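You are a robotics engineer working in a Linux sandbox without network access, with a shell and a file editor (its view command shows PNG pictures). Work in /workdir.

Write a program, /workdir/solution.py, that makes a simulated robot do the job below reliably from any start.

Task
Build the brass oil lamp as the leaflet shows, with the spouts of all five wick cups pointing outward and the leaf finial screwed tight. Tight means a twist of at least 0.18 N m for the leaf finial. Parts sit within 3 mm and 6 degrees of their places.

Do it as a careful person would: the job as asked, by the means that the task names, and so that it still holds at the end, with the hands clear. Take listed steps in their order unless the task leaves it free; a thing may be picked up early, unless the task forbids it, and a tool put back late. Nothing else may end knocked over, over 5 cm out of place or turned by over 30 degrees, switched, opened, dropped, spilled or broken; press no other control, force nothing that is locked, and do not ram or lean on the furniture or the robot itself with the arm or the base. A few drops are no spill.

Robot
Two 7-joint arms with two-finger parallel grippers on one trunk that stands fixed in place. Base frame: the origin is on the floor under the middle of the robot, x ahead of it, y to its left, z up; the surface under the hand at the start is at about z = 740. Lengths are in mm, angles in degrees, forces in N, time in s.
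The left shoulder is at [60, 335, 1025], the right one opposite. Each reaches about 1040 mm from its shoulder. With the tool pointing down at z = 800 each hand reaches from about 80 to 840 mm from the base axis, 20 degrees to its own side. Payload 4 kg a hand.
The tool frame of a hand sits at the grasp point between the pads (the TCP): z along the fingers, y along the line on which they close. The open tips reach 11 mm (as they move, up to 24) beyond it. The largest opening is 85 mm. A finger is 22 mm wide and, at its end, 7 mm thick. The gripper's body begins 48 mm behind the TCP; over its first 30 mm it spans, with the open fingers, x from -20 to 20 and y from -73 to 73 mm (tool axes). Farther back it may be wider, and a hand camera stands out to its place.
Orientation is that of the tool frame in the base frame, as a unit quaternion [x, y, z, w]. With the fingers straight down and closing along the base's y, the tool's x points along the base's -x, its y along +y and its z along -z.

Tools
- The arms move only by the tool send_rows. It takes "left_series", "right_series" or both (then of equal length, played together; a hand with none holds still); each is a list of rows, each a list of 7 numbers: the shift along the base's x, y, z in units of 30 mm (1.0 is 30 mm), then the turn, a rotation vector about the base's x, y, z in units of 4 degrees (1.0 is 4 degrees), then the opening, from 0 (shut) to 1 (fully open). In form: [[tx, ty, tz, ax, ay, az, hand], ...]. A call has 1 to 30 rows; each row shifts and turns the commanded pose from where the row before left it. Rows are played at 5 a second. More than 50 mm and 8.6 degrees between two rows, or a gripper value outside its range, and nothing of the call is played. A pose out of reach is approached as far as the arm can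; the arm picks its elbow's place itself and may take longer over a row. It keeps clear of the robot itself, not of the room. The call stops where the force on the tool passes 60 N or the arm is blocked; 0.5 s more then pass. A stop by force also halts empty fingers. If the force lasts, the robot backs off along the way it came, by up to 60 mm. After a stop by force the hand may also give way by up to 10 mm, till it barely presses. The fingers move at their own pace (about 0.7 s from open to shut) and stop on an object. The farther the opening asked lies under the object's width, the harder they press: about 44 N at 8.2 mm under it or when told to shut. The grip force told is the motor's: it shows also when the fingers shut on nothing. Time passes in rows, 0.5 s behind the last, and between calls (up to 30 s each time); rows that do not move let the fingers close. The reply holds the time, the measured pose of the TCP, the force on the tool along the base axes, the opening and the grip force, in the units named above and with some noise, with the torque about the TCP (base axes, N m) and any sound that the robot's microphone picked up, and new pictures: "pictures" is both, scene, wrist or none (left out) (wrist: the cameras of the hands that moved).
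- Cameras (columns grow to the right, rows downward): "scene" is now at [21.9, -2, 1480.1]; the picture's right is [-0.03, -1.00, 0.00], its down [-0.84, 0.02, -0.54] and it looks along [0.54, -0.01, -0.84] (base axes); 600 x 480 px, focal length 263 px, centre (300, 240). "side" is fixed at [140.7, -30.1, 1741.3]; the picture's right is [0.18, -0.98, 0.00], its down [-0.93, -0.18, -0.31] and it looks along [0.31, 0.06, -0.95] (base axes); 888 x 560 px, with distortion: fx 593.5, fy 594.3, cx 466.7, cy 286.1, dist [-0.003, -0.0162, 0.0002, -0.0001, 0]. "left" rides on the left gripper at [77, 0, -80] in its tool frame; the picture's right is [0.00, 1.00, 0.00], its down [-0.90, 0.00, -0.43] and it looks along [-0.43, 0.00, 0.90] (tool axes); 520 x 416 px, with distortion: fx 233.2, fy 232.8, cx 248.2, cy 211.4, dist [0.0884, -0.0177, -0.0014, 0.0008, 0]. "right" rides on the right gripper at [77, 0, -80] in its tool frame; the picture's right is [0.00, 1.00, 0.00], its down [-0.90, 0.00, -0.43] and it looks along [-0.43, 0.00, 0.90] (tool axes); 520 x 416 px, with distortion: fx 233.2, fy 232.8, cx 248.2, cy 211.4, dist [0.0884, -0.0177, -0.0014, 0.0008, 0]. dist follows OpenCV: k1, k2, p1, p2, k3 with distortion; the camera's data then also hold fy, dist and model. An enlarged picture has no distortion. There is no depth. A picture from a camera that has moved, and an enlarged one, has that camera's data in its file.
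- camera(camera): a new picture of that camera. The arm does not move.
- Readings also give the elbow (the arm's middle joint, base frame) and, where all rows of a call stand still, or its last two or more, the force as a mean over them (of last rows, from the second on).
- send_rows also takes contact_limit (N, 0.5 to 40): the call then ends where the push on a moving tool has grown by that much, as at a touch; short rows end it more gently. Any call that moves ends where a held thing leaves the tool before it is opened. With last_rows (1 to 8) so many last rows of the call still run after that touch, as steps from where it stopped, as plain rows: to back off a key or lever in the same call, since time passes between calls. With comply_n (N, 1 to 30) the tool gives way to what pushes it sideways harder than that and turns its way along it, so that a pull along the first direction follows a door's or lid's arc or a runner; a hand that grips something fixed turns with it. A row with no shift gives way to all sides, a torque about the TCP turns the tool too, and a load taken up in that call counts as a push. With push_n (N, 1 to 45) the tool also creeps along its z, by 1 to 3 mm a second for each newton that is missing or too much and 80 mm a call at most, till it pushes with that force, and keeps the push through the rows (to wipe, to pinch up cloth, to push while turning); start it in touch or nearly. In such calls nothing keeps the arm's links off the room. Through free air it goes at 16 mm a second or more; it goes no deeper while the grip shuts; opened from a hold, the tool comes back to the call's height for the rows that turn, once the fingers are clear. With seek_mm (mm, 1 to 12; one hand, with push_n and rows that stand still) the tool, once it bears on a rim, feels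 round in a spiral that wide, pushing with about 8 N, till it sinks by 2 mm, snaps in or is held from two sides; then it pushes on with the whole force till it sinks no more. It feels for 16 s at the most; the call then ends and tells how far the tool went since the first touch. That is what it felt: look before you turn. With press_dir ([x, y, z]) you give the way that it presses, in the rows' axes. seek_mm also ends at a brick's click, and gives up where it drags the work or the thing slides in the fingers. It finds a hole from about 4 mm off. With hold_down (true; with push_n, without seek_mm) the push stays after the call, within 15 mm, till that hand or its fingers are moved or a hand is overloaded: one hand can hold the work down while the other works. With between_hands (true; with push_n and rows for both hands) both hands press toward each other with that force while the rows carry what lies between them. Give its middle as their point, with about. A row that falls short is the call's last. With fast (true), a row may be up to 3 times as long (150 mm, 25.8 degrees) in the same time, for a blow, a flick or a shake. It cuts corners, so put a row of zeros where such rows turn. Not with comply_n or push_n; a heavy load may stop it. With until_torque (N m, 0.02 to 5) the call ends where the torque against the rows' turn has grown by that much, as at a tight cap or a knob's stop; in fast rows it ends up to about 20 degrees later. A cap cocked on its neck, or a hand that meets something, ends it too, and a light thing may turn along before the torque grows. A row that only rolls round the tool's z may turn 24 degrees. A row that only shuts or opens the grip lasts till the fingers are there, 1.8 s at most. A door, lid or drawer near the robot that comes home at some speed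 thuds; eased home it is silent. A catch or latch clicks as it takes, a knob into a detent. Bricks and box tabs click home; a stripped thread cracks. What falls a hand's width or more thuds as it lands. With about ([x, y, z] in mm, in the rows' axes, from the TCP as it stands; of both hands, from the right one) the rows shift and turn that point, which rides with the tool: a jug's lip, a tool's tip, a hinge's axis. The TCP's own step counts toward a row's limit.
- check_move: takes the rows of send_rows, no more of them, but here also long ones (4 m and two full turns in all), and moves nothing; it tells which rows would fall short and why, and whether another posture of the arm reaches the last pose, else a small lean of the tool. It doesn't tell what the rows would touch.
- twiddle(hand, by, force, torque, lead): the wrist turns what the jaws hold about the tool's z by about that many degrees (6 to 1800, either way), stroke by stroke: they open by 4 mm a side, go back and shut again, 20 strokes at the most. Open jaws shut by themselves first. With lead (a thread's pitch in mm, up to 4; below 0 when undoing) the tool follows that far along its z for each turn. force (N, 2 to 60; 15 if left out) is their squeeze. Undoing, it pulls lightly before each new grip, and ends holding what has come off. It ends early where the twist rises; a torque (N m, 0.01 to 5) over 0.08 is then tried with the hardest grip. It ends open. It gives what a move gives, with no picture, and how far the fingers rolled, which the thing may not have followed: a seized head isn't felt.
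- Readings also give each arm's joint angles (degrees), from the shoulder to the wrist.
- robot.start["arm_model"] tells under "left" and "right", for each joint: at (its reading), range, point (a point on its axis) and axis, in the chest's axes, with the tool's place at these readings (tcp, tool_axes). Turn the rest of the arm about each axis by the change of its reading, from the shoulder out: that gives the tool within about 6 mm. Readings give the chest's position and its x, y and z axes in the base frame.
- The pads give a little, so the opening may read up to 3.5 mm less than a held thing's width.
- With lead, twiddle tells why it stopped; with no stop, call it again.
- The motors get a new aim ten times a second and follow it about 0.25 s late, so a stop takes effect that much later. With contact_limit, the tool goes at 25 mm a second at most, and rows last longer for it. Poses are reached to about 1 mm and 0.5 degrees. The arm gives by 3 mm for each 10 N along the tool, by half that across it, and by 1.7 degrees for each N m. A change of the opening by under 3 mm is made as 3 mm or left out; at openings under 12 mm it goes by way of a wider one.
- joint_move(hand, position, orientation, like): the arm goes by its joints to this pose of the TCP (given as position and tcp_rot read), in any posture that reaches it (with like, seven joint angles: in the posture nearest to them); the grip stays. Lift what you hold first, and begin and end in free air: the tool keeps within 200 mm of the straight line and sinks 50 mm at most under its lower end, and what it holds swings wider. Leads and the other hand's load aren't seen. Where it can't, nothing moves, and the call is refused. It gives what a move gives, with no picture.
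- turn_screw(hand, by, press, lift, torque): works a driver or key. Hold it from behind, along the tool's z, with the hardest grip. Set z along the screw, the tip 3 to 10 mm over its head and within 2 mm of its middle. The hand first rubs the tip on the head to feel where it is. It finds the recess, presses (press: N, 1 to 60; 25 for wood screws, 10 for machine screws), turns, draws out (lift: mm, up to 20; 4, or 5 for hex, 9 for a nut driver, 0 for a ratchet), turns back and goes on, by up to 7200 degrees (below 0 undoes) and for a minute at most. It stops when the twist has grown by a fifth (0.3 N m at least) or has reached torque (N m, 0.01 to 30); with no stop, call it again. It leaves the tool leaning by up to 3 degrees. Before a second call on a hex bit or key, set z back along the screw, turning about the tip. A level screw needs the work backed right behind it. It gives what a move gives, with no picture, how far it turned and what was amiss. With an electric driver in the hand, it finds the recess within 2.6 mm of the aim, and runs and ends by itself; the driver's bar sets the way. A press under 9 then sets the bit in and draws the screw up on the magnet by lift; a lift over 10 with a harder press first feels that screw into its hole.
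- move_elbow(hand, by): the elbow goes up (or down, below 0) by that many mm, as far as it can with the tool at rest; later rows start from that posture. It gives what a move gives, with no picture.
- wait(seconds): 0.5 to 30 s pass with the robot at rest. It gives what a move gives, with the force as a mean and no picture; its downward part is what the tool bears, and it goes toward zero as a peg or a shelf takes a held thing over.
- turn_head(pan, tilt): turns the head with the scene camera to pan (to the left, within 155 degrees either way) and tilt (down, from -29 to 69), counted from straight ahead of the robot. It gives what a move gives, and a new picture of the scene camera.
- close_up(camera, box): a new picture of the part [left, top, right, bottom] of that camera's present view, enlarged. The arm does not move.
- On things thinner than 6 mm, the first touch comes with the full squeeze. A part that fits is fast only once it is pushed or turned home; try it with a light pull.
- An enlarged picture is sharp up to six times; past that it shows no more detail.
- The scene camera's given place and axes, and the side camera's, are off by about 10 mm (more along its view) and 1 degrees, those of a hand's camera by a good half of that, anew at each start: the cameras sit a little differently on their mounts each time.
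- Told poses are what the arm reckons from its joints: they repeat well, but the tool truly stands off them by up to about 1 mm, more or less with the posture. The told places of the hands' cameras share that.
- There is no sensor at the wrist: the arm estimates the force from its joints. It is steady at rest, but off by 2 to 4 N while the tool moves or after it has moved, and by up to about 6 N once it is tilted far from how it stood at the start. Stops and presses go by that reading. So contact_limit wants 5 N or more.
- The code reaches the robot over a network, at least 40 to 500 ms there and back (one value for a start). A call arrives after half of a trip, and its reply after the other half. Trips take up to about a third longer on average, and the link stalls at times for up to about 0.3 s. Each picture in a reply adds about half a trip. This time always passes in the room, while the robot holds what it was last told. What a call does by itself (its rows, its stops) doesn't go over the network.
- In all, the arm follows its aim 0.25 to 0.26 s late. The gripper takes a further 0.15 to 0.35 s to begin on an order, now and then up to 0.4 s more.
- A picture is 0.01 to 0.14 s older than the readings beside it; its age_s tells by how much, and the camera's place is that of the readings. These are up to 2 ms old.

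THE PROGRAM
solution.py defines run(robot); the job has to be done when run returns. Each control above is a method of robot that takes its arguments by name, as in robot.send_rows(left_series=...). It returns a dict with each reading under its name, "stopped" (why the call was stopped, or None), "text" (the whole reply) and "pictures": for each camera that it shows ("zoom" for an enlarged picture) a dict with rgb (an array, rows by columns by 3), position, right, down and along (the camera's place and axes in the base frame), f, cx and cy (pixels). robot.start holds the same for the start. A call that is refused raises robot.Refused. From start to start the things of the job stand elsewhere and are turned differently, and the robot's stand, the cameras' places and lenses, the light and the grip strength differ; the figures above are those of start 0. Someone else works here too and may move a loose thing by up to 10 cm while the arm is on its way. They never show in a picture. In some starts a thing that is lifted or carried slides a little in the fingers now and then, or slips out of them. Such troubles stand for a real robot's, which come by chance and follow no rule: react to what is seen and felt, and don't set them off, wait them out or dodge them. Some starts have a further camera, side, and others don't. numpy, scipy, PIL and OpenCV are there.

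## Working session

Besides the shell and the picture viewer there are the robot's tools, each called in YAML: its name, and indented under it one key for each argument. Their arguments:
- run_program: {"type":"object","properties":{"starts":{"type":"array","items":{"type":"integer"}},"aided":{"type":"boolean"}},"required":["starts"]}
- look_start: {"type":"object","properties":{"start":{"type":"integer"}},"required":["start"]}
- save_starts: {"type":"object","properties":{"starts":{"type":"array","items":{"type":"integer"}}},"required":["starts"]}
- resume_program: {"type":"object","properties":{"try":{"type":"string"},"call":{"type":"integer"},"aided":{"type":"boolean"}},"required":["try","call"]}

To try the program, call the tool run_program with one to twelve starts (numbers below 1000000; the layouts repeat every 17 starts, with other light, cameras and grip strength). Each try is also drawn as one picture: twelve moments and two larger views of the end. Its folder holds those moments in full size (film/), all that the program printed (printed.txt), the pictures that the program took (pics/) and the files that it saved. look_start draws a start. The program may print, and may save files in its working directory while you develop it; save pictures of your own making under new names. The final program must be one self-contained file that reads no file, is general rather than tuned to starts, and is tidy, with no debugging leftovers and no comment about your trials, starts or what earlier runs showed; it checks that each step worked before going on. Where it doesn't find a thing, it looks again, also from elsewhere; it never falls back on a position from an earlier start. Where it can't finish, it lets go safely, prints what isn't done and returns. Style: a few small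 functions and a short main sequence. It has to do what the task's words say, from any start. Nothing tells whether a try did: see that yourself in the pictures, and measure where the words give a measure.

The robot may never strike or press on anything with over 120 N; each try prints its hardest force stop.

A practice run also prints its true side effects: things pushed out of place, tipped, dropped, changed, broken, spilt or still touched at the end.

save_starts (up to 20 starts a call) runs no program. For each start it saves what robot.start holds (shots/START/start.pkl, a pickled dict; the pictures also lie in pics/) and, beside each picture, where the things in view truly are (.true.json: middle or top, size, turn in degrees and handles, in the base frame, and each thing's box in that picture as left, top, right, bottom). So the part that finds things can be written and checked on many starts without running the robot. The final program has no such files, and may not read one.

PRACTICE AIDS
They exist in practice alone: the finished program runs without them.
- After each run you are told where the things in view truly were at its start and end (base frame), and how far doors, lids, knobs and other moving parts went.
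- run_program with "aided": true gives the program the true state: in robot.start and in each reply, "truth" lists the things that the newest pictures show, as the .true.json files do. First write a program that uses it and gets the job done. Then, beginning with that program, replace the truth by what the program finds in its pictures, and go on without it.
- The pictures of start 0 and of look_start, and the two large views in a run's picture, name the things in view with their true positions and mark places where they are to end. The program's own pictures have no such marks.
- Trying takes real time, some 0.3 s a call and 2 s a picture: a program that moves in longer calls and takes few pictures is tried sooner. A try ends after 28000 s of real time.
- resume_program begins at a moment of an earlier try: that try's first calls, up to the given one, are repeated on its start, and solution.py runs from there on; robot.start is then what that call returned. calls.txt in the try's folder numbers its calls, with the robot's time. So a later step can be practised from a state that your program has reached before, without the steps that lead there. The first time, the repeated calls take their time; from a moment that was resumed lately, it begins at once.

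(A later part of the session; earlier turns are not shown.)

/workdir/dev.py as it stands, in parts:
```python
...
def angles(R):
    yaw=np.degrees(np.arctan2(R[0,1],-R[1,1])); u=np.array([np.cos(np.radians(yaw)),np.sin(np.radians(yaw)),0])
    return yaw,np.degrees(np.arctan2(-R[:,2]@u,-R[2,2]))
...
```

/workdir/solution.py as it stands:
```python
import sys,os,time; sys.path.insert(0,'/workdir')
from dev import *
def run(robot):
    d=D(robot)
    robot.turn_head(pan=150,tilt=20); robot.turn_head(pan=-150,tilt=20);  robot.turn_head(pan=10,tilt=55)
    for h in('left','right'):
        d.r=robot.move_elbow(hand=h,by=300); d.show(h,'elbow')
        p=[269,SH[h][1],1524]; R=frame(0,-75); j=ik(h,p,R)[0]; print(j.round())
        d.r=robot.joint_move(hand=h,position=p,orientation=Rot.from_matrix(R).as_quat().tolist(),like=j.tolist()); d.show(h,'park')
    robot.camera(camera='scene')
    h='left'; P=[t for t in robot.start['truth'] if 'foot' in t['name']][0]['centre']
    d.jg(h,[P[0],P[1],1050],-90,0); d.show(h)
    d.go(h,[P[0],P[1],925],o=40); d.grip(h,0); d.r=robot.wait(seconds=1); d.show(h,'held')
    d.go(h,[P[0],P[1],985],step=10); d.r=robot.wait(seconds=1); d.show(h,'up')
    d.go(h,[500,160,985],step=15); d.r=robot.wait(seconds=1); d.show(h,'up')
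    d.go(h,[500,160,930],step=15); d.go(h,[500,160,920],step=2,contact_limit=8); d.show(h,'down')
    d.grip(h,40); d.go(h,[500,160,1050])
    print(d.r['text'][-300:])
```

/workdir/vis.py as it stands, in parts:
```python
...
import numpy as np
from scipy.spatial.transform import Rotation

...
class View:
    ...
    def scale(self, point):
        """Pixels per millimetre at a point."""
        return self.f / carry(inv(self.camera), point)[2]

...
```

View /workdir/pics/m.png

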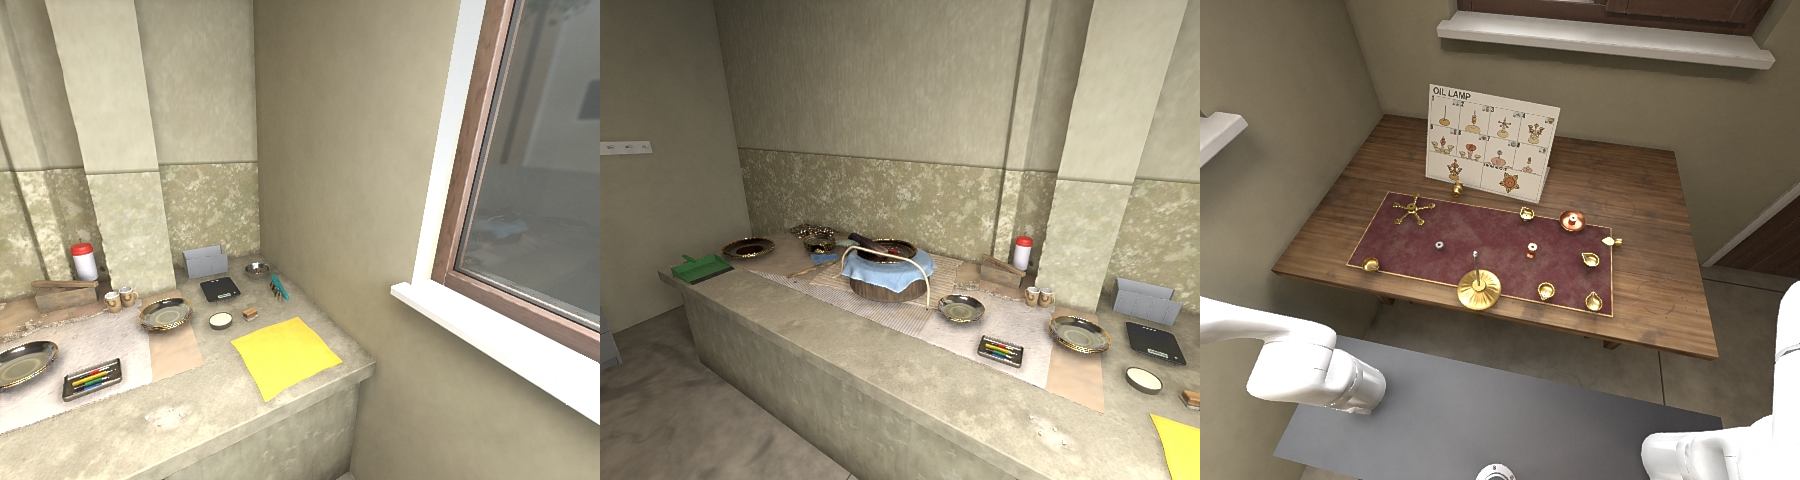

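```bash
cd /workdir
mkdir -p src; cat > src/a_geometry.py <<'E'
"""Builds the brass oil lamp.

Every part is found by laying its model on the edges in the hand cameras' pictures. A part that lies or leans is
first stood up on the felt. Each is measured again in the hand, guided down to its seat, and checked there.
Poses are 4 x 4 matrices; lengths are in mm, angles in degrees.
"""
from dataclasses import dataclass
from itertools import product

import cv2
import numpy as np
from numpy.linalg import inv, norm
from scipy.spatial.transform import Rotation

ORIGIN, UP = np.zeros(3), np.array([0.0, 0.0, 1.0])
TABLE, FELT = 740.0, 750.0          # heights of the table top and of the board on it
BOARD = np.array([150.0, 380.0])    # half the board's depth and width
TRAVEL = 1035.0                     # height of the TCP at which hand and load clear the lamp
HOVER = 65.0                        # height over a grasp from which the hand has its last look


class Trouble(Exception):
    """A step did not work."""


# ---------------------------------------------------------------- geometry

def unit(v):
    return v / np.maximum(norm(v, axis=-1, keepdims=True), 1e-9)


def heading(degrees):
    return np.array([np.cos(np.radians(degrees)), np.sin(np.radians(degrees)), 0.0])


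def bearing(v):
    return np.degrees(np.arctan2(v[1], v[0]))


def wrap(degrees):
    return (degrees + 180) % 360 - 180


def nudge(x):
    """The pose made of the shift x[:3] and the rotation vector x[3:6]."""
    T = np.eye(4)
    T[:3, :3], T[:3, 3] = cv2.Rodrigues(np.radians(np.array(x[3:6], float)))[0], x[:3]
    return T


def pose(position=ORIGIN, yaw=0.0, tilt=0.0, spin=0.0):
    """A pose whose z leans by tilt toward yaw, spun about that z."""
    return nudge([*position, 0, 0, yaw]) @ nudge([0, 0, 0, 0, tilt, 0]) @ nudge([0, 0, 0, 0, 0, spin])


def tool_pose(position, yaw, tilt=0.0):
    """The tool pointing down with its camera toward yaw, and its wrist leaning that way by tilt."""
    return pose(position, yaw, 180 + tilt, 180)


def carry(T, points):
    return np.asarray(points) @ T[:3, :3].T + T[:3, 3]


def shifted(T, by):
    return pose(by) @ T


def lean(T):
    return np.degrees(np.arccos(np.clip(T[2, 2], -1, 1)))


def apart(a, b):
    """The level distance between two points."""
    return norm((np.asarray(a) - b)[..., :2], axis=-1)


E
cat > src/b_shapes.py <<'E'
# ---------------------------------------------------------------- the parts

class Shape:
    """A solid of turned bodies and flat plates; z runs up its axis from the middle of its base."""

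    def __init__(self, bodies, plates=(), spout=0.0, step=1.2):
        self.step, self.spout = step, spout
        bodies = [(np.array(profile, float), centre) for profile, centre in bodies]
        self.rims = np.vstack([r for body in bodies for r in self._circles(*body)]
                              + [r for plate in plates for r in self._plate(*plate)])
        self.flanks = np.vstack([f for body in bodies for f in self._flanks(*body)])
        points, ahead = self._flare(self.rims[:, :3]), self._flare(self.rims[:, :3] + 0.1 * self.rims[:, 3:6])
        self.rims[:, :3], self.rims[:, 3:6] = points, unit(ahead - points)
        self.radius, self.height = apart(points, ORIGIN).max(), points[:, 2].max()
        self.middle = UP * (self.height + points[:, 2].min()) / 2
        self.cloud = np.vstack([points[::3]] + [f[4:] + f[1] * UP + f[0] * heading(a)
                                                for f in self.flanks[::4] for a in range(0, 360, 30)])
        across = np.arange(-self.radius - 2, self.radius + 2, 0.5) + 0.25
        self.solid = np.zeros((len(across), len(across), int(2 * self.height) + 8), bool)
        for profile, centre in bodies:
            section = np.zeros((2 * len(across), self.solid.shape[2]), np.uint8)
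            cv2.fillPoly(section, [np.int32(profile[:, ::-1] * 16 + [28, -4])], 1, shift=3)
            self.solid |= (section > 0)[np.int32(2 * np.hypot(across[:, None] - centre[0], across - centre[1]))]

    def _spaced(self, a, b):
        n = max(1, round(norm(b - a) / self.step))
        return a + (b - a) * (np.arange(n)[:, None] + 0.5) / n

    def _circles(self, profile, centre):
        """Rows of point, direction, the normals of the two faces that meet there, and whether they make a crease."""
        normals = unit(np.roll(profile, -1, 0) - profile)[:, ::-1] * [1, -1]
        for (r, z), before, after in zip(profile, np.roll(normals, 1, 0), normals):
            out = heading_rows(np.linspace(0, 2 * np.pi, int(2 * np.pi * r / self.step), endpoint=False))
            yield np.c_[centre + r * out + z * UP, np.cross(UP, out), before[0] * out + before[1] * UP,
                        after[0] * out + after[1] * UP, np.full(len(out), before @ after < 0.76)]

    def _plate(self, corners, half, place):
        corners, R = np.c_[corners, np.zeros(len(corners))], place[:3, :3]
        for (a, b), face in product(zip(corners, np.roll(corners, -1, 0)), (UP, -UP)):
            points, along = carry(place, self._spaced(a, b) + half * face), unit(b - a)
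            yield np.c_[points, np.tile([*R @ along, *R @ face, *R @ np.cross(along, UP), 1], (len(points), 1))]

    def _flanks(self, profile, centre):
        """Rows of radius, height, slope and centre along a body's outer faces."""
        for a, b in zip(profile, np.roll(profile, -1, 0)):
            if b[1] > a[1]:
                places = self._spaced(a, b)
                yield np.c_[places, np.tile([*unit(b - a), *centre], (len(places), 1))]

    def _flare(self, points):
        """Draws a cup's wall out into its spout, along x."""
        angle = np.abs(np.degrees(np.arctan2(points[:, 1], points[:, 0])))
        grow = self.spout * np.interp(angle, *SPOUT) * np.interp(points[:, 2], [16, 30], [0, 1])
        return points + grow[:, None] * unit(points * [1, 1, 0])

    def outline(self, eye):
        """The edge points that show from eye, and the edges' directions there."""
        point, along, before, after = np.split(self.rims[:, :12], 4, axis=1)
        facing = [((eye - point) * n).sum(1) > 0 for n in (before, after)]
        keep = (facing[0] != facing[1]) | (facing[0] & (self.rims[:, 12] > 0))
        found = [(point[keep], along[keep], unit(before + after)[keep])]
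        r, z, dr, dz, centre = np.split(self.flanks, [1, 2, 3, 4], axis=1)
        cosine = (r - dr / dz * (z - eye[2]))[:, 0] / (apart(eye, centre) + 1e-9)
        for side in (1, -1):
            out = heading_rows(np.radians(bearing((eye - centre).T)) + side * np.arccos(np.clip(cosine, -1, 1)))
            rows = self._flare(r * out + z * UP) + centre, dr * out + dz * UP, dz * out - dr * UP
            found.append([row[np.abs(cosine) < 1] for row in rows])
        point, along, outward = map(np.vstack, zip(*found))
        steps = np.geomspace(0.6, 2 * self.radius + self.height, 36)[:, None, None]
        cells = np.int32(2 * (point + 0.9 * outward + steps * unit(eye - point) + [self.radius + 2] * 2 * 1 + [2]))
        cells = np.clip(cells, 0, np.array(self.solid.shape) - 1)
        free = ~self.solid[cells[..., 0], cells[..., 1], cells[..., 2]].any(0)
        return point[free], along[free]


def heading_rows(radians):
    return np.c_[np.cos(radians), np.sin(radians), np.zeros(len(radians))]


# Profiles as (radius, height), anticlockwise.
BORE = [(4.5, 1.2), (5.7, 0)]
ROD_END = [(4, 192.2), (2.8, 194), (0, 194)]
PROFILE = dict(
    foot=[(0, 0), (60, 0), (60, 4), (40, 15), (17, 26), (17, 30), (4, 30)] + ROD_END,
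    tall=BORE + [(17, 0), (17, 3.5), (10, 8), (10, 12), (17.5, 22), (17.5, 30), (11, 43), (15, 47), (15, 50), (4.5, 50)],
    short=BORE + [(14.5, 0), (14.5, 3), (8.5, 7), (8.5, 12), (13.5, 20), (13.5, 28), (9, 35), (12, 40), (4.5, 40)],
    bead=BORE + [(10.5, 0), (13.4, 4), (13.4, 12), (10.5, 16), (4.5, 16)],
    saucer=BORE + [(14, 0), (32, 2), (42, 12), (40.7, 12.3), (31, 4), (12, 2), (12, 26), (4.5, 26)],
    cup=[(0, 10), (3.4, 10), (3.4, 1), (4.5, 0), (11, 0), (11, 3), (8, 6), (8, 11.5), (19.5, 19), (20.7, 23), (21, 30),
         (19.7, 30), (19, 23), (17, 19.5), (10, 15), (0, 14)],
    finial=[(0, 12), (4, 12), (4, 1.2), (5.3, 0), (13, 0), (13, 9), (9, 15), (4.5, 20), (0, 20)],
    hub=BORE + [(16.5, 0), (16.5, 6), (14, 8), (14, 20), (4.5, 20)],
    seat=[(0, 0), (11, 0), (11, 6), (3, 6), (3, 13.5), (2, 16), (0, 16)])
SPOUT = [0, 3, 10, 20, 30, 42], [1, 0.93, 0.62, 0.26, 0.06, 0]     # the spout's share of its length, by angle
LEAF = [(4, 20), (13.5, 26), (15.3, 34), (9, 46), (0, 56), (-9, 46), (-15.3, 34), (-13.5, 26), (-4, 20)]
ARM = [(16, -4), (52, -4), (52, 4), (16, 4)]
PEGS = [pose(62 * heading(a), a) for a in range(0, 360, 72)]


def model(name):
    if name == "bracket":
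        return Shape([(PROFILE["hub"], ORIGIN)] + [(PROFILE["seat"], peg[:3, 3]) for peg in PEGS],
                     [(ARM, 2.5, pose(3.5 * UP, a)) for a in range(0, 360, 72)], step=1.8)
    if name == "finial":
        return Shape([(PROFILE[name], ORIGIN)], [(LEAF, 2.5, nudge([0, 0, 0, 90, 0, 0]))])
    if name == "tip":
        return Shape([([(0, 170), (4, 170)] + ROD_END, ORIGIN)], step=0.6)
    return Shape([(PROFILE[name], ORIGIN)], spout=8.0 * (name == "cup"), step={"foot": 2.5, "saucer": 1.8}.get(name, 1.2))


SHAPE = {name: model(name) for name in ("foot", "tip", "seat", "tall", "bracket", "cup", "short", "saucer", "bead", "finial")}


@dataclass
class Kind:
    title: str
    count: int
    seat: float         # height of its base on the lamp, over the foot's base
    width: float        # across the band by which it is held
    band: tuple         # that band's lower and upper end
    rests: dict         # the leans in which it comes to rest: the spins that look different in each


KINDS = dict(
    tall=Kind("tall baluster", 1, 30, 35, (22, 30), {0: [0], 90: [0], 180: [0]}),
    bracket=Kind("five-armed bracket", 1, 80, 28, (9, 20), {0: range(0, 72, 4)}),
    cup=Kind("wick cup", 5, 86, 42, (26, 30), {0: range(0, 360, 20), 65: range(30, 360, 60), 180: range(0, 360, 30)}),
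    short=Kind("short baluster", 1, 100, 27, (20, 28), {0: [0], 92: [0], 180: [0]}),
    saucer=Kind("drip saucer", 1, 140, 24, (12, 26), {0: [0], 18: [0]}),
    bead=Kind("fluted bead", 1, 166, 27, (4, 12), {0: [0], 35: [0], 90: [0], 145: [0], 180: [0]}),
    finial=Kind("leaf finial", 1, 182, 31, (31, 36), {0: range(0, 180, 15), 92: [90], 102: [90]}))


@dataclass(eq=False)
class Part:
    kind: str
    T: np.ndarray
    score: float = 0.0
    fitted: bool = False

    @property
    def middle(self):
        return carry(self.T, SHAPE[self.kind].middle)

    @property
    def cloud(self):
        return carry(self.T, SHAPE[self.kind].cloud)


E
sed -i 's/ + \[self.radius + 2\] \* 2 \* 1 + \[2\]))/ + [self.radius + 2, self.radius + 2, 2]))/' src/b_shapes.py
cat > src/c_vision.py <<'E'
# ---------------------------------------------------------------- seeing

def crossing(tensor, normal):
    """How much more the colour changes along normal than at right angles to it."""
    (xx, xy, yy), (nx, ny) = np.moveaxis(tensor, -1, 0), np.moveaxis(normal, -1, 0)
    along = np.maximum(xx * nx * nx + 2 * xy * nx * ny + yy * ny * ny, 0)
    return np.maximum(np.sqrt(along) - np.sqrt(np.maximum(xx + yy - along, 0)), 0)


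class View:
    """An enlarged picture, its camera's pose and the colour edges in it."""

    def __init__(self, picture, mount=np.eye(4)):
        self.told = np.eye(4)
        self.told[:3] = np.array([picture[key] for key in ("right", "down", "along", "position")]).T
        self.camera = self.told @ mount
        self.f, self.centre = picture["f"], np.array([picture["cx"], picture["cy"]]) - 0.5
        self.rgb = cv2.GaussianBlur(np.float32(picture["rgb"]), (0, 0), 1.0)
        self.size = np.array(self.rgb.shape[1::-1])
        gx, gy = (cv2.Sobel(self.rgb, -1, *order, scale=1 / 8) for order in ((1, 0), (0, 1)))
        self.tensor = np.dstack([(gx * gx).sum(2), (gx * gy).sum(2), (gy * gy).sum(2)])
        self.maps = None

    def pixels(self, points, T=np.eye(4)):
        q = carry(inv(self.camera) @ T, points)
        return self.f * q[..., :2] / q[..., 2:] + self.centre

    def on_plane(self, pixel, point, normal=UP):
        """Where a pixel's ray meets a plane."""
        ray, eye = self.camera[:3, :3] @ [*(pixel - self.centre), self.f], self.camera[:3, 3]
        return eye + ray * ((point - eye) @ normal) / (ray @ normal)

    def scale(self, point):
        """Pixels per millimetre at a point."""
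        return self.f / carry(inv(self.camera), point)[2]

    def colours(self, points):
        at = np.float32(self.pixels(points))
        at[carry(inv(self.camera), points)[..., 2] < 1] = -9
        return cv2.remap(self.rgb, at, None, cv2.INTER_LINEAR)

    def edges(self, shape, T):
        """A model's edge points in this picture: in the part's frame, as pixels, and their normals."""
        points, along = shape.outline(carry(inv(T), self.camera[:3, 3]))
        at = self.pixels(points, T)
        normals = unit(self.pixels(points + 0.2 * along, T) - at)[:, ::-1] * [1, -1]
        inside = ((at > 3) & (at < self.size - 4)).all(1)
        return points[inside], at[inside], normals[inside]

    def match(self, at, normals, spread):
        """For each edge point of a model, the shift along its normal to the likeliest edge, and how well that fits."""
        if not len(at):
            return np.zeros(0), np.zeros(0)
        offsets = np.arange(-int(2.5 * spread) - 3, int(2.5 * spread) + 4)
        grid = np.float32(at[:, None] + offsets[:, None] * normals[:, None])
        strength = crossing(cv2.remap(self.tensor, grid, None, cv2.INTER_LINEAR), normals[:, None])
        before, here, after = strength[:, :-2], strength[:, 1:-1], strength[:, 2:]
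        peak = (here > before) & (here >= after)
        shift = offsets[1:-1] + peak * 0.5 * (before - after) / np.minimum(before - 2 * here + after, -1e-6)
        fit = peak * here ** 2 / (here ** 2 + 4.0 ** 2) * np.exp(-0.5 * (shift / spread) ** 2)
        return (fit ** 3 * shift).sum(1) / ((fit ** 3).sum(1) + 1e-12), fit.max(1)

    def edge_maps(self, scale):
        """At half size, for twelve directions, how surely a sharp edge of that direction is near."""
        if self.maps is None:
            maps = []
            for angle in range(0, 180, 15):
                strength = crossing(self.tensor, np.float32(heading(angle)[:2]))
                sharp = np.maximum(strength - cv2.GaussianBlur(strength, (0, 0), 3.0), 0)
                near = cv2.dilate(sharp ** 2 / (sharp ** 2 + 2.0 ** 2), np.ones((3, 3)))
                maps.append(cv2.GaussianBlur(near, (0, 0), max(0.5 * scale, 1.0))[::2, ::2])
            self.maps = np.array(maps)
        return self.maps

    def slide(self, shape, T, reach, normal=UP):
        """Shifts a model in a plane, by up to reach, to where it meets the most edges; gives a score and the pose."""
        middle = carry(T, shape.middle)
        _, at, normals = self.edges(shape, T)
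        if len(at) < 15:
            return 0.0, T
        maps, thin = self.edge_maps(self.scale(middle)), 1 + len(at) // 130
        steps = np.arange(-int(reach * self.scale(middle) / 2), int(reach * self.scale(middle) / 2) + 1)
        column, row = (np.clip(np.int32(at[::thin, i, None] / 2 + 0.5) + steps, 0, maps.shape[2 - i] - 1) for i in (0, 1))
        layer = np.int32(np.round(bearing(normals[::thin].T) / 15)) % 12
        support = maps.ravel()[((layer[:, None] * maps.shape[1] + row) * maps.shape[2])[:, :, None] + column[:, None]].mean(0)
        down, right = np.unravel_index(support.argmax(), support.shape)
        place = self.on_plane(self.pixels(middle) + 2 * steps[[right, down]], middle, normal)
        return support.max() * (len(at) * shape.step / 300) ** 0.25, shifted(T, place - middle)


def align(scene, slack, spreads=(1.3, 0.9, 0.6, 0.4, 0.3)):
    """Finds the x, each within about its slack, that lays scene(x), a list of (view, shape, pose), on the edges.

    Gives x, and for each entry of the scene how well its edge points fit.
    """
    slack, x = np.array(slack, float), np.zeros(len(slack))
    for spread in np.repeat(spreads, 2):
        found, fits = [], []
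        for view, shape, T in scene(x):
            points, at, normals = view.edges(shape, T)
            scale = view.scale(carry(T, shape.middle))
            shift, fit = view.match(at, normals, max(spread * scale, 1.2))
            found.append((points, at + shift[:, None] * normals, normals / scale))
            fits.append(fit)

        def misfit(x):
            return np.concatenate([((view.pixels(points, T) - target) * normals).sum(1)
                                   for (view, _, T), (points, target, normals) in zip(scene(x), found)])

        error = misfit(x)
        slopes = np.array([misfit(x + 0.01 * d) - error for d in np.eye(len(x))]) / 0.01
        weighted = slopes * np.concatenate(fits) / spread ** 2
        x -= 1.3 * np.linalg.solve(weighted @ slopes.T + np.diag(slack ** -2), weighted @ error + x / slack ** 2)
    return x, fits


def refine(view, kind, T, slack=(3, 3, 1.5, 3, 3, 5), axes=np.eye(4)):
    """Fits a part's pose to a picture; slack counts along and about the given axes."""
    shape, pivot = SHAPE[kind], axes.copy()
    pivot[:3, 3] = carry(T, shape.middle)
    seen = inv(pivot) @ T
    x, (fit,) = align(lambda x: [(view, shape, pivot @ nudge(x) @ seen)], slack)
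    return Part(kind, pivot @ nudge(x) @ seen, fit.sum() / max(len(fit), 15))


def resting_poses(kind, place, floor):
    """The ways in which a part may lie with its middle over a place."""
    shape = SHAPE[kind]
    for tilt, spins in KINDS[kind].rests.items():
        for yaw, spin in product(range(0, 360, 15 if 60 < tilt < 120 else 30) if tilt % 180 else [0], spins):
            T = pose([*place[:2], 0], yaw, tilt, spin) @ pose(-shape.middle)
            yield shifted(T, UP * (floor - carry(T, shape.cloud)[:, 2].min()))


def recognise(view, place, floor, kinds, reach=20):
    """The part near a place that explains the picture best."""
    trials = []
    for kind in kinds:
        tried = [view.slide(SHAPE[kind], T, reach) for T in resting_poses(kind, place, floor)]
        trials += [(score, kind, T) for score, T in sorted(tried, key=lambda t: -t[0])[:4]]
    trials.sort(key=lambda t: -t[0])
    parts = [refine(view, kind, T, (3, 3, 3, 6, 6, 10)) for _, kind, T in trials[:8]]
    return max(parts, key=lambda p: evidence(view, p))


def evidence(view, part):
    return part.score * (len(view.edges(SHAPE[part.kind], part.T)[0]) * SHAPE[part.kind].step / 300) ** 0.25


def busy_spots(view):
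    """Places on the table where edges of all directions meet, the strongest first."""
    scale = view.scale(view.on_plane(view.size / 2, FELT * UP))
    power = view.tensor[..., :1] + view.tensor[..., 2:]
    xx, xy, yy = cv2.split(cv2.GaussianBlur(view.tensor / (power + 10.0 ** 2), (0, 0), 9 * scale))
    busy = (xx + yy) / 2 - np.hypot((xx - yy) / 2, xy)
    peaks = np.argwhere((busy == cv2.dilate(busy, np.ones((int(18 * scale),) * 2))) & (busy > 0.03))
    return [view.on_plane(p[::-1], (FELT + 12) * UP) for p in sorted(peaks, key=lambda p: -busy[tuple(p)])]


E
cat > src/d_arm.py <<'E'
# ---------------------------------------------------------------- the arms

UPPER_ARM, FOREARM, HAND = 420.8, 314.4, 309.5
CAMERA = np.array([[0, -0.9028, -0.43, 77], [1, 0, 0, 0], [0, -0.43, 0.9028, -80], [0, 0, 0, 1]])
PARKED = [0, -38, 0, 100, 0, 100, 0]
SWIVELS = np.arange(-48, 49, 8)


class Arm:
    """One arm with its gripper and camera."""

    def __init__(self, robot, side):
        self.robot, self.side, self.sign = robot, side, 1 if side == "left" else -1
        self.shoulder = np.array([60, 335 * self.sign, 1025.0])
        self.mount = np.eye(4)          # how the camera truly sits, against its told place
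        self.aim = 85.0                 # the opening asked for
        self.wall = 375.0               # the elbow and the wrist stay on this side of the window sill
        self.read(robot.start)

    def read(self, reply):
        self.T = pose(reply[self.side + "_position"])
        self.T[:3, :3] = Rotation.from_quat(reply[self.side + "_tcp_rot"]).as_matrix()
        self.joints, self.width = np.array(reply[self.side + "_joint angles"]), reply[self.side + "_opening"]
        self.force = np.array(reply[self.side + "_ft_force"])
        return reply["stopped"]

    def posture(self, T, near=None):
        """The cost and the joint angles of the best posture, elbow up, that reaches a pose."""
        wrist = T[:3, 3] - HAND * T[:3, 2]
        span, way = norm(wrist - self.shoulder), unit(wrist - self.shoulder)
        if not 255 < span < UPPER_ARM + FOREARM - 8:
            return np.inf, None
        along, top = (UPPER_ARM ** 2 - FOREARM ** 2 + span ** 2) / (2 * span), unit(UP - way * way[2])
        upper = along * way + np.sqrt(UPPER_ARM ** 2 - along ** 2) * (
            heading_rows(np.radians(SWIVELS)) @ [top, np.cross(top, way), way])
        forward = np.where(upper[:, 0] < 0, -1, 1)
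        first = np.c_[bearing(upper.T * forward), forward * np.degrees(np.arccos(upper[:, 2] / UPPER_ARM))]
        turn = Rotation.from_euler("ZY", first, degrees=True)
        fore = turn.apply(span * way - upper, inverse=True)
        second = np.c_[bearing(fore.T), np.degrees(np.arccos(fore[:, 2] / FOREARM))]
        turn = (turn * Rotation.from_euler("ZY", second, degrees=True)).inv().as_matrix() @ (T[:3, :3] * [-1, -1, 1])
        third = np.c_[bearing(turn[:, :, 2].T), np.degrees(np.arccos(turn[:, 2, 2].clip(-1, 1))),
                      bearing(turn[:, 2].T * [[-1], [1], [1]])]
        joints = np.c_[first, second, third] * [-self.sign, 1, self.sign, 1, self.sign, 1, self.sign]
        elbow = self.shoulder + upper
        room = np.min([90 - abs(joints[:, 2]), 125 - abs(joints[:, 4]), joints[:, 5] - 12, 112 - joints[:, 5],
                       170 - abs(joints[:, 6]), joints[:, 3] - 12, 142 - joints[:, 3],
                       (self.wall - np.maximum(elbow[:, 1], wrist[1])) / 2,
                       (apart(elbow, [-30, 0, 0]) - 200) / 4], axis=0)
        cost = np.where(room > 0, abs(SWIVELS) / 10 + np.maximum(15 - room, 0) / 2, np.inf)
        if near is not None:
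            cost[abs(joints - near)[:, 4:].max(1) > 75] = np.inf
        return cost.min(), joints[cost.argmin()]

    def gateway(self, T):
        """The cost of reaching a pose; the pose at travelling height from which to go to it, and its joint angles."""
        cost, joints = self.posture(T)
        for pull in range(0, 200, 30) if cost < np.inf else ():
            high = shifted(T, pull * unit((self.shoulder - T[:3, 3]) * [1, 1, 0]))
            high[1:3, 3] = min(high[1, 3], self.wall - 60), max(high[2, 3], TRAVEL)
            more, high_joints = self.posture(high, joints)
            if more < np.inf:
                return cost + more / 3, high, high_joints
        return np.inf, None, None

    def play(self, rows, **options):
        """Sends rows of shift and turn; says why they were stopped, if they were."""
        rows = [[*map(float, np.divide(row, [30, 30, 30, 4, 4, 4])), self.aim / 85] for row in rows]
        for first in range(0, len(rows), 30):
            stopped = self.read(self.robot.send_rows(**{self.side + "_series": rows[first:first + 30]}, **options))
            if stopped:
                return stopped

    def line(self, T, step=30.0, **options):
        """Goes straight to a pose; says why it stopped, if it did."""
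        move = np.r_[T[:3, 3] - self.T[:3, 3], Rotation.from_matrix(T[:3, :3] @ self.T[:3, :3].T).as_rotvec(degrees=True)]
        count = int(max(norm(move[:3]) / step, norm(move[3:]) / 6)) + 1
        return self.play([move / count] * count, **options)

    def go(self, T, step=30.0, within=4.0):
        """Goes straight to a pose through free air."""
        for _ in range(3):
            if self.line(T, step):
                break
            if norm(self.T[:3, 3] - T[:3, 3]) < within:
                return
        if norm(self.T[:3, 3] - T[:3, 3]) > 4:
            raise Trouble(f"the {self.side} hand did not get to its place")

    def rise(self):
        if self.T[2, 3] < TRAVEL - 10:
            high = self.gateway(self.T)[1]
            self.line(shifted(self.T, UP * (TRAVEL - self.T[2, 3])) if high is None else high)

    def swing(self, T, joints):
        try:
            stopped = self.read(self.robot.joint_move(
                hand=self.side, position=T[:3, 3].tolist(), like=[float(j) for j in joints],
                orientation=Rotation.from_matrix(T[:3, :3]).as_quat().tolist()))
        except self.robot.Refused as refusal:
            stopped = refusal
        if stopped:
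            raise Trouble(f"the {self.side} arm could not swing: {stopped}")

    def travel(self, T):
        """Goes to a pose by way of the free air over the lamp."""
        _, high, joints = self.gateway(T)
        if high is None:
            raise Trouble(f"a place is out of the {self.side} arm's reach")
        self.rise()
        self.swing(high, joints)
        if norm(high - T) > 0.5:
            self.go(T)

    def park(self):
        if abs(self.joints - PARKED).max() > 15:
            self.rise()
            T = pose(self.shoulder)
            for bend, length in zip(PARKED[1::2], (UPPER_ARM, FOREARM, HAND)):
                T = T @ pose(tilt=bend) @ pose(length * UP)
            self.swing(T @ pose(spin=180), PARKED)

    def grip(self, opening):
        self.aim = float(opening)
        self.play([np.zeros(6)])

    def look(self, point, radius):
        """An enlarged picture of what lies within a radius of a point."""
        lens = self.robot.start["pictures"][self.side]
        size, q = np.array(lens["rgb"].shape[1::-1]), carry(inv(self.T @ CAMERA @ self.mount), point)
        at = q[:2] / q[2]
        half = size / 2 * np.clip(2 * radius * lens["f"] / q[2] / size[1], 1 / 6, 1)
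        at = np.clip(at * (1 + lens["dist"][0] * (at @ at)) * lens["f"] + [lens["cx"], lens["cy"]], half, size - half)
        return View(self.robot.close_up(camera=self.side, box=[*map(float, np.r_[at - half, at + half])])["pictures"]["zoom"],
                    self.mount)


def viewing_pose(point, yaw, elevation, distance):
    """The tool's pose that shows a point to its camera, clear of the fingers."""
    T = tool_pose(point + distance * pose(yaw=yaw, tilt=90 - elevation)[:3, 2], yaw, 76.5 - elevation)
    return T @ pose(-CAMERA[:3, 3])


E
cat > src/e_bench.py <<'E'
# ---------------------------------------------------------------- the bench

MAP = np.mgrid[140:1100:2, -640:760:2]      # x and y of the cells of a plan of the table


def plan_of(views, height):
    """The table from above in the colours of the first view that shows each cell."""
    plan = np.zeros((*MAP.shape[1:], 3), np.float32)
    for view in views[::-1]:
        colours = view.colours(np.dstack([*MAP, np.full(MAP.shape[1:], height)]))
        plan = np.where(colours.min(2, keepdims=True) > 25, colours, plan)
    return plan


def largest_patch(mask, least):
    """The x and y of the cells of a mask's largest patch, which must have an area of least."""
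    mask = cv2.morphologyEx(np.uint8(mask), cv2.MORPH_OPEN, np.ones((7, 7)))
    _, labels, stats, _ = cv2.connectedComponentsWithStats(mask)
    if len(stats) < 2 or 4 * stats[1:, cv2.CC_STAT_AREA].max() < least:
        raise Trouble("the board or the leaflet does not show")
    return np.float32(MAP[:, labels == 1 + stats[1:, cv2.CC_STAT_AREA].argmax()].T)


class Bench:
    """The two arms and what is known of the table."""

    def __init__(self, robot):
        self.robot, self.arms = robot, [Arm(robot, side) for side in ("left", "right")]
        self.board = self.leaflet = self.foot = None
        self.parts = []

    def take(self, arm):
        """Gets the other arm out of this one's way."""
        self.arms[arm is self.arms[0]].park()
        return arm

    def floor(self, points, margin=0.0):
        inside = (abs(carry(inv(self.board), points)[..., :2]) < BOARD + margin).all(-1)
        return np.where(inside, FELT, TABLE)

    def find_board(self, views):
        red, green, blue = cv2.split(plan_of(views, FELT) + 1)
        centre, size, angle = cv2.minAreaRect(largest_patch((red > 1.25 * green) & (green - blue < 0.3 * (red - green)), 1e5))
        if abs(np.sort(size) - 2 * BOARD + 10).max() > 40:
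            raise Trouble("the board does not show whole")
        self.board = pose([*centre, FELT], (angle + 45) % 90 - 45)
        self.arms[0].wall = centre[1] + 420

    def find_leaflet(self, views):
        """Finds the line on which the leaflet stands: the longest side of its patch that faces the board."""
        red, _, blue = cv2.split(plan_of(views, TABLE) + 1)
        beyond = carry(inv(self.board), np.dstack([*MAP, MAP[0]]))[..., 0] - BOARD[0]
        wood = np.median(blue[(beyond > 10) & (beyond < 50) & (blue > 2)])
        cells = largest_patch((blue > 0.68 * red) & (blue > 1.6 * wood) & (beyond > 10) & (beyond < 300), 8000)
        hull = cv2.approxPolyDP(cv2.convexHull(cells), 4, True)[:, 0]
        a, b = max(zip(hull, np.roll(hull, 1, 0)), key=lambda side: (side[1] - side[0])[1])
        self.leaflet = pose([*(a + b) / 2, TABLE], bearing(b - a) - 90)

    def overview(self):
        """Finds the board, the leaflet and, roughly, the lamp's foot with the head camera."""
        for pan, tilt in ((5, 55), (-15, 60), (25, 50)):
            height, width = self.robot.turn_head(pan=pan, tilt=tilt)["pictures"]["scene"]["rgb"].shape[:2]
            box = [0.08 * width, 0.08 * height, 0.92 * width, 0.92 * height]
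            view = View(self.robot.close_up(camera="scene", box=box)["pictures"]["zoom"])
            try:
                self.find_board([view])
                self.find_leaflet([view])
            except Trouble:
                continue
            disc = cv2.getStructuringElement(cv2.MORPH_ELLIPSE, (56, 56))
            bright = cv2.filter2D(plan_of([view], FELT + 10)[..., 1], -1, disc / disc.sum())
            bright[self.floor(np.dstack([*MAP, MAP[0]]), 15) < FELT] = 0
            self.foot = Part("foot", pose([*MAP.reshape(2, -1)[:, bright.argmax()], FELT]))
            return
        raise Trouble("the board does not show")

    def calibrate(self, arm):
        """Fits the seat of a hand's camera, and the foot's place, to views of the foot from three sides."""
        shape, views, yaws = SHAPE["foot"], [], []
        for elevation, distance in ((52, 330), (72, 330), (45, 350)):
            target = carry(self.foot.T, 80 * UP)

            def cost(yaw):
                T = viewing_pose(target, yaw, elevation, distance)
                crowding = sum(max(100 - abs(wrap(yaw - other)), 0) for other in yaws)
                reach, _, joints = arm.gateway(T)
                return reach if joints is None else reach + crowding / 4 + abs(joints - arm.joints).max() / 30

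            yaws.append(min(range(0, 360, 15), key=cost))
            self.take(arm).travel(viewing_pose(target, yaws[-1], elevation, distance))
            view = arm.look(target, 115 if views else 140)
            seen = refine(view, "foot", view.slide(shape, self.foot.T, 40)[1], (10, 10, 10, 2, 2, 0.01))
            if seen.score < 0.35:
                raise Trouble("the lamp's foot is not where it seemed")
            self.foot = Part("foot", pose([*seen.T[:2, 3], FELT]))
            views.append((view, inv(view.camera) @ seen.T))
        marks = np.array([ORIGIN, 190 * UP])

        def misfit(x):
            true = marks + self.foot.T[:3, 3] + [*x[6:], 0]
            gaps = [carry(view.told @ nudge(x) @ seen, marks) - true for view, seen in views]
            return np.r_[np.ravel(gaps), x[:6] / [10, 10, 10, 1, 1, 1]]

        start = least_squares(misfit, np.zeros(8)).x

        def scene(x):
            for view, _ in views:
                view.camera = view.told @ nudge(start + x)
            return [(view, shape, shifted(self.foot.T, [*(start + x)[6:], 0])) for view, _ in views]

        x, fits = align(scene, [2, 2, 2, 0.4, 0.4, 0.4, 2, 2])
        if min(fit.mean() for fit in fits) < 0.3:
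            raise Trouble("the views of the lamp's foot disagree")
        arm.mount, self.foot.T = nudge(start + x), scene(x)[0][2]

    def survey(self, strips=(1.5, 0.5, -0.5, -1.5), side=-90):
        """Looks over the table strip by strip and lists the loose parts."""
        views, found = [], []
        for strip in strips:
            centre = carry(self.board, [0, 240 * strip, 0])
            arm, T = min(((arm, viewing_pose(centre, side * arm.sign, 76.5, 400)) for arm in self.arms),
                         key=lambda option: option[0].gateway(option[1])[0] + apart(option[0].shoulder, centre) / 30)
            self.take(arm).travel(T)
            views.append(arm.look(centre, 235))
            for spot in busy_spots(views[-1]):
                x, y, _ = carry(inv(self.board), spot)
                if abs(y - 240 * strip) > 135 or abs(x) > BOARD[0] + 110 or self.explained(spot, found):
                    continue
                part = recognise(arm.look(spot, 60), spot, self.floor(spot), KINDS)
                if part.score > 0.4:
                    found.append(part)
        self.find_board(views)
        self.find_leaflet(views)
        self.parts = found

    def explained(self, spot, parts):
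        return any(apart(part.cloud, spot).min() < 8 for part in [self.foot] + parts)


E
sed -i 's/^from scipy.spatial.transform import Rotation/from scipy.optimize import least_squares\nfrom scipy.spatial.transform import Rotation/' src/a_geometry.py
cat > mk.py <<'E'
import glob
open('/workdir/lamp.py','w').write(''.join(open(f).read() for f in sorted(glob.glob('/workdir/src/*.py'))).rstrip()+'\n')
E
python3 mk.py; cat > t1.py <<'E'
import time; t=time.time()
from lamp import *
print(time.time()-t)
import pickle,json
class R:
    def __init__(s,st): s.start=st
for s in range(17):
    st=pickle.load(open(f'shots/{s}/start.pkl','rb')); b=Bench(R(st)); v=View(st['pictures']['scene'])
    tr={t['name']:t for t in json.load(open(f'shots/{s}/pics/000_scene.true.json'))['things']}
    try:
        b.find_board([v]); t=tr['red felt board']; o=f"board {(b.board[:2,3]-t['centre'][:2]).round()} {bearing(b.board[:3,0])-t['yaw']-90:.1f}"
        b.find_leaflet([v]); t=tr.get('leaflet'); o+=f" leaf {b.leaflet[:2,3].round()} {bearing(b.leaflet[:3,0]):.1f}"
        if t: o+=f" vs {(t['centre']-96.5*heading(t['yaw']+90))[:2].round()} {t['yaw']+90}"
    except Trouble as e: o+=' FAIL '+str(e)
    a=b.arms[0]; c,j=a.posture(a.T); print(s,o,c, None if j is None else j.round())
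t=time.time(); [a.posture(a.T) for _ in range(100)]; print((time.time()-t)*10,'ms')
E
python3 t1.py
```

```text
1.501189947128296
0 board [2. 4.] -0.1 leaf [760. -62.] -8.9 vs [756. -66.] -9.0 0.8 [ 12.  27. -15.  77.   7.  76. 153.]
1 board [ 5. 17.] -0.7 leaf [764. -14.] -8.7 0.8 [  0.  12. -29.  88.   6.  81. 151.]
2 board [-19.   1.] -0.9 leaf [753. 119.] 6.5 2.104734317415114 [-16.  21. -39.  89.  13.  75. 156.]
3 board [1. 5.] 0.3 leaf [784.   8.] 7.9 0.8 [ -6.  11. -33.  89.   6.  82. 153.]
4 board [  2. -12.] -0.4 leaf [816. 126.] 6.4 vs [807. 158.] 7.0 2.4 [-19.  30. -45.  83.  21.  76. 153.]
5 board [ 11. -11.] 1.4 leaf [773. 250.] -3.6 2.4 [-31.  22. -58.  87.  18.  81. 153.]
6 board [ 2. -4.] -1.9 leaf [726. 144.] -9.9 vs [725. 218.] -6.0 1.6 [ -7.  24. -34.  84.  14.  76. 152.]
7 board [-6.  6.] -0.2 leaf [784.  -8.] 14.3 vs [778.  36.] 14.0 3.272702619129828 [  34.   33.   57.   85.  -28.   77. -155.]
8 board [ 11. -15.] -1.0 leaf [824.  49.] 1.7 1.6 [-14.  22. -37.  89.  14.  73. 155.]
9 board [-17.  -5.] -0.3 leaf [625.  81.] 0.4 vs [644. 145.] 1.0 1.6 [-14.  23. -37.  92.  14.  70. 154.]
10 board [-12.  -4.] -0.3 leaf [692. 228.] -6.9 vs [720. 176.] 0.0 2.4 [-33.  22. -58.  89.  19.  79. 153.]
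11 board [ 4. -1.] -0.5 leaf [690. 167.] -11.4 4.578459188419211 [  57.   17.   77.   89.  -16.   87. -159.]
12 board [-9. -3.] 0.9 leaf [703.   5.] -4.9 vs [720.  81.] -7.0 1.6 [-10.  22. -36.  84.  13.  78. 154.]
13 board [-13. -13.] 0.4 leaf [715. -66.] 16.5 0.0 [ 29.  17.  -0.  78.   0.  85. 151.]
14 board [ -7. -14.] 0.3 leaf [749.  62.] 10.6 0.8 [ -9.  10. -35.  87.   6.  85. 154.]
15 board [  7. -16.] 0.7 leaf [678.  73.] 2.8 vs [670.  86.] 2.0 0.5758949584083339 [ 32.  37.   0.  44.  -0.  98. 148.]
16 board [-24.   2.] 0.4 leaf [655. 104.] 2.1 vs [682. 170.] 1.0 2.4 [-33.  21. -59.  86.  18.  83. 154.]
0.22694826126098633 ms
```

```bash
cd /workdir; ls; wc -l src/*.py; cat mk.py; cat solution.py
```

```text
__pycache__
ba.py
cal0.pkl
data0.pkl
dev.py
draw.py
fit0.py
lamp.py
mk.py
mont.py
pics
rectv.py
runs
shots
solution.py
src
start0
t1.py
tab.py
vis.py
   78 src/a_geometry.py
  149 src/b_shapes.py
  159 src/c_vision.py
  143 src/d_arm.py
  139 src/e_bench.py
  668 total
import glob
open('/workdir/lamp.py','w').write(''.join(open(f).read() for f in sorted(glob.glob('/workdir/src/*.py'))).rstrip()+'\n')
import sys,os,time; sys.path.insert(0,'/workdir')
from dev import *
def run(robot):
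    d=D(robot)
    robot.turn_head(pan=150,tilt=20); robot.turn_head(pan=-150,tilt=20);  robot.turn_head(pan=10,tilt=55)
    for h in('left','right'):
        d.r=robot.move_elbow(hand=h,by=300); d.show(h,'elbow')
        p=[269,SH[h][1],1524]; R=frame(0,-75); j=ik(h,p,R)[0]; print(j.round())
        d.r=robot.joint_move(hand=h,position=p,orientation=Rot.from_matrix(R).as_quat().tolist(),like=j.tolist()); d.show(h,'park')
    robot.camera(camera='scene')
    h='left'; P=[t for t in robot.start['truth'] if 'foot' in t['name']][0]['centre']
    d.jg(h,[P[0],P[1],1050],-90,0); d.show(h)
    d.go(h,[P[0],P[1],925],o=40); d.grip(h,0); d.r=robot.wait(seconds=1); d.show(h,'held')
    d.go(h,[P[0],P[1],985],step=10); d.r=robot.wait(seconds=1); d.show(h,'up')
    d.go(h,[500,160,985],step=15); d.r=robot.wait(seconds=1); d.show(h,'up')
    d.go(h,[500,160,930],step=15); d.go(h,[500,160,920],step=2,contact_limit=8); d.show(h,'down')
    d.grip(h,40); d.go(h,[500,160,1050])
    print(d.r['text'][-300:])
```

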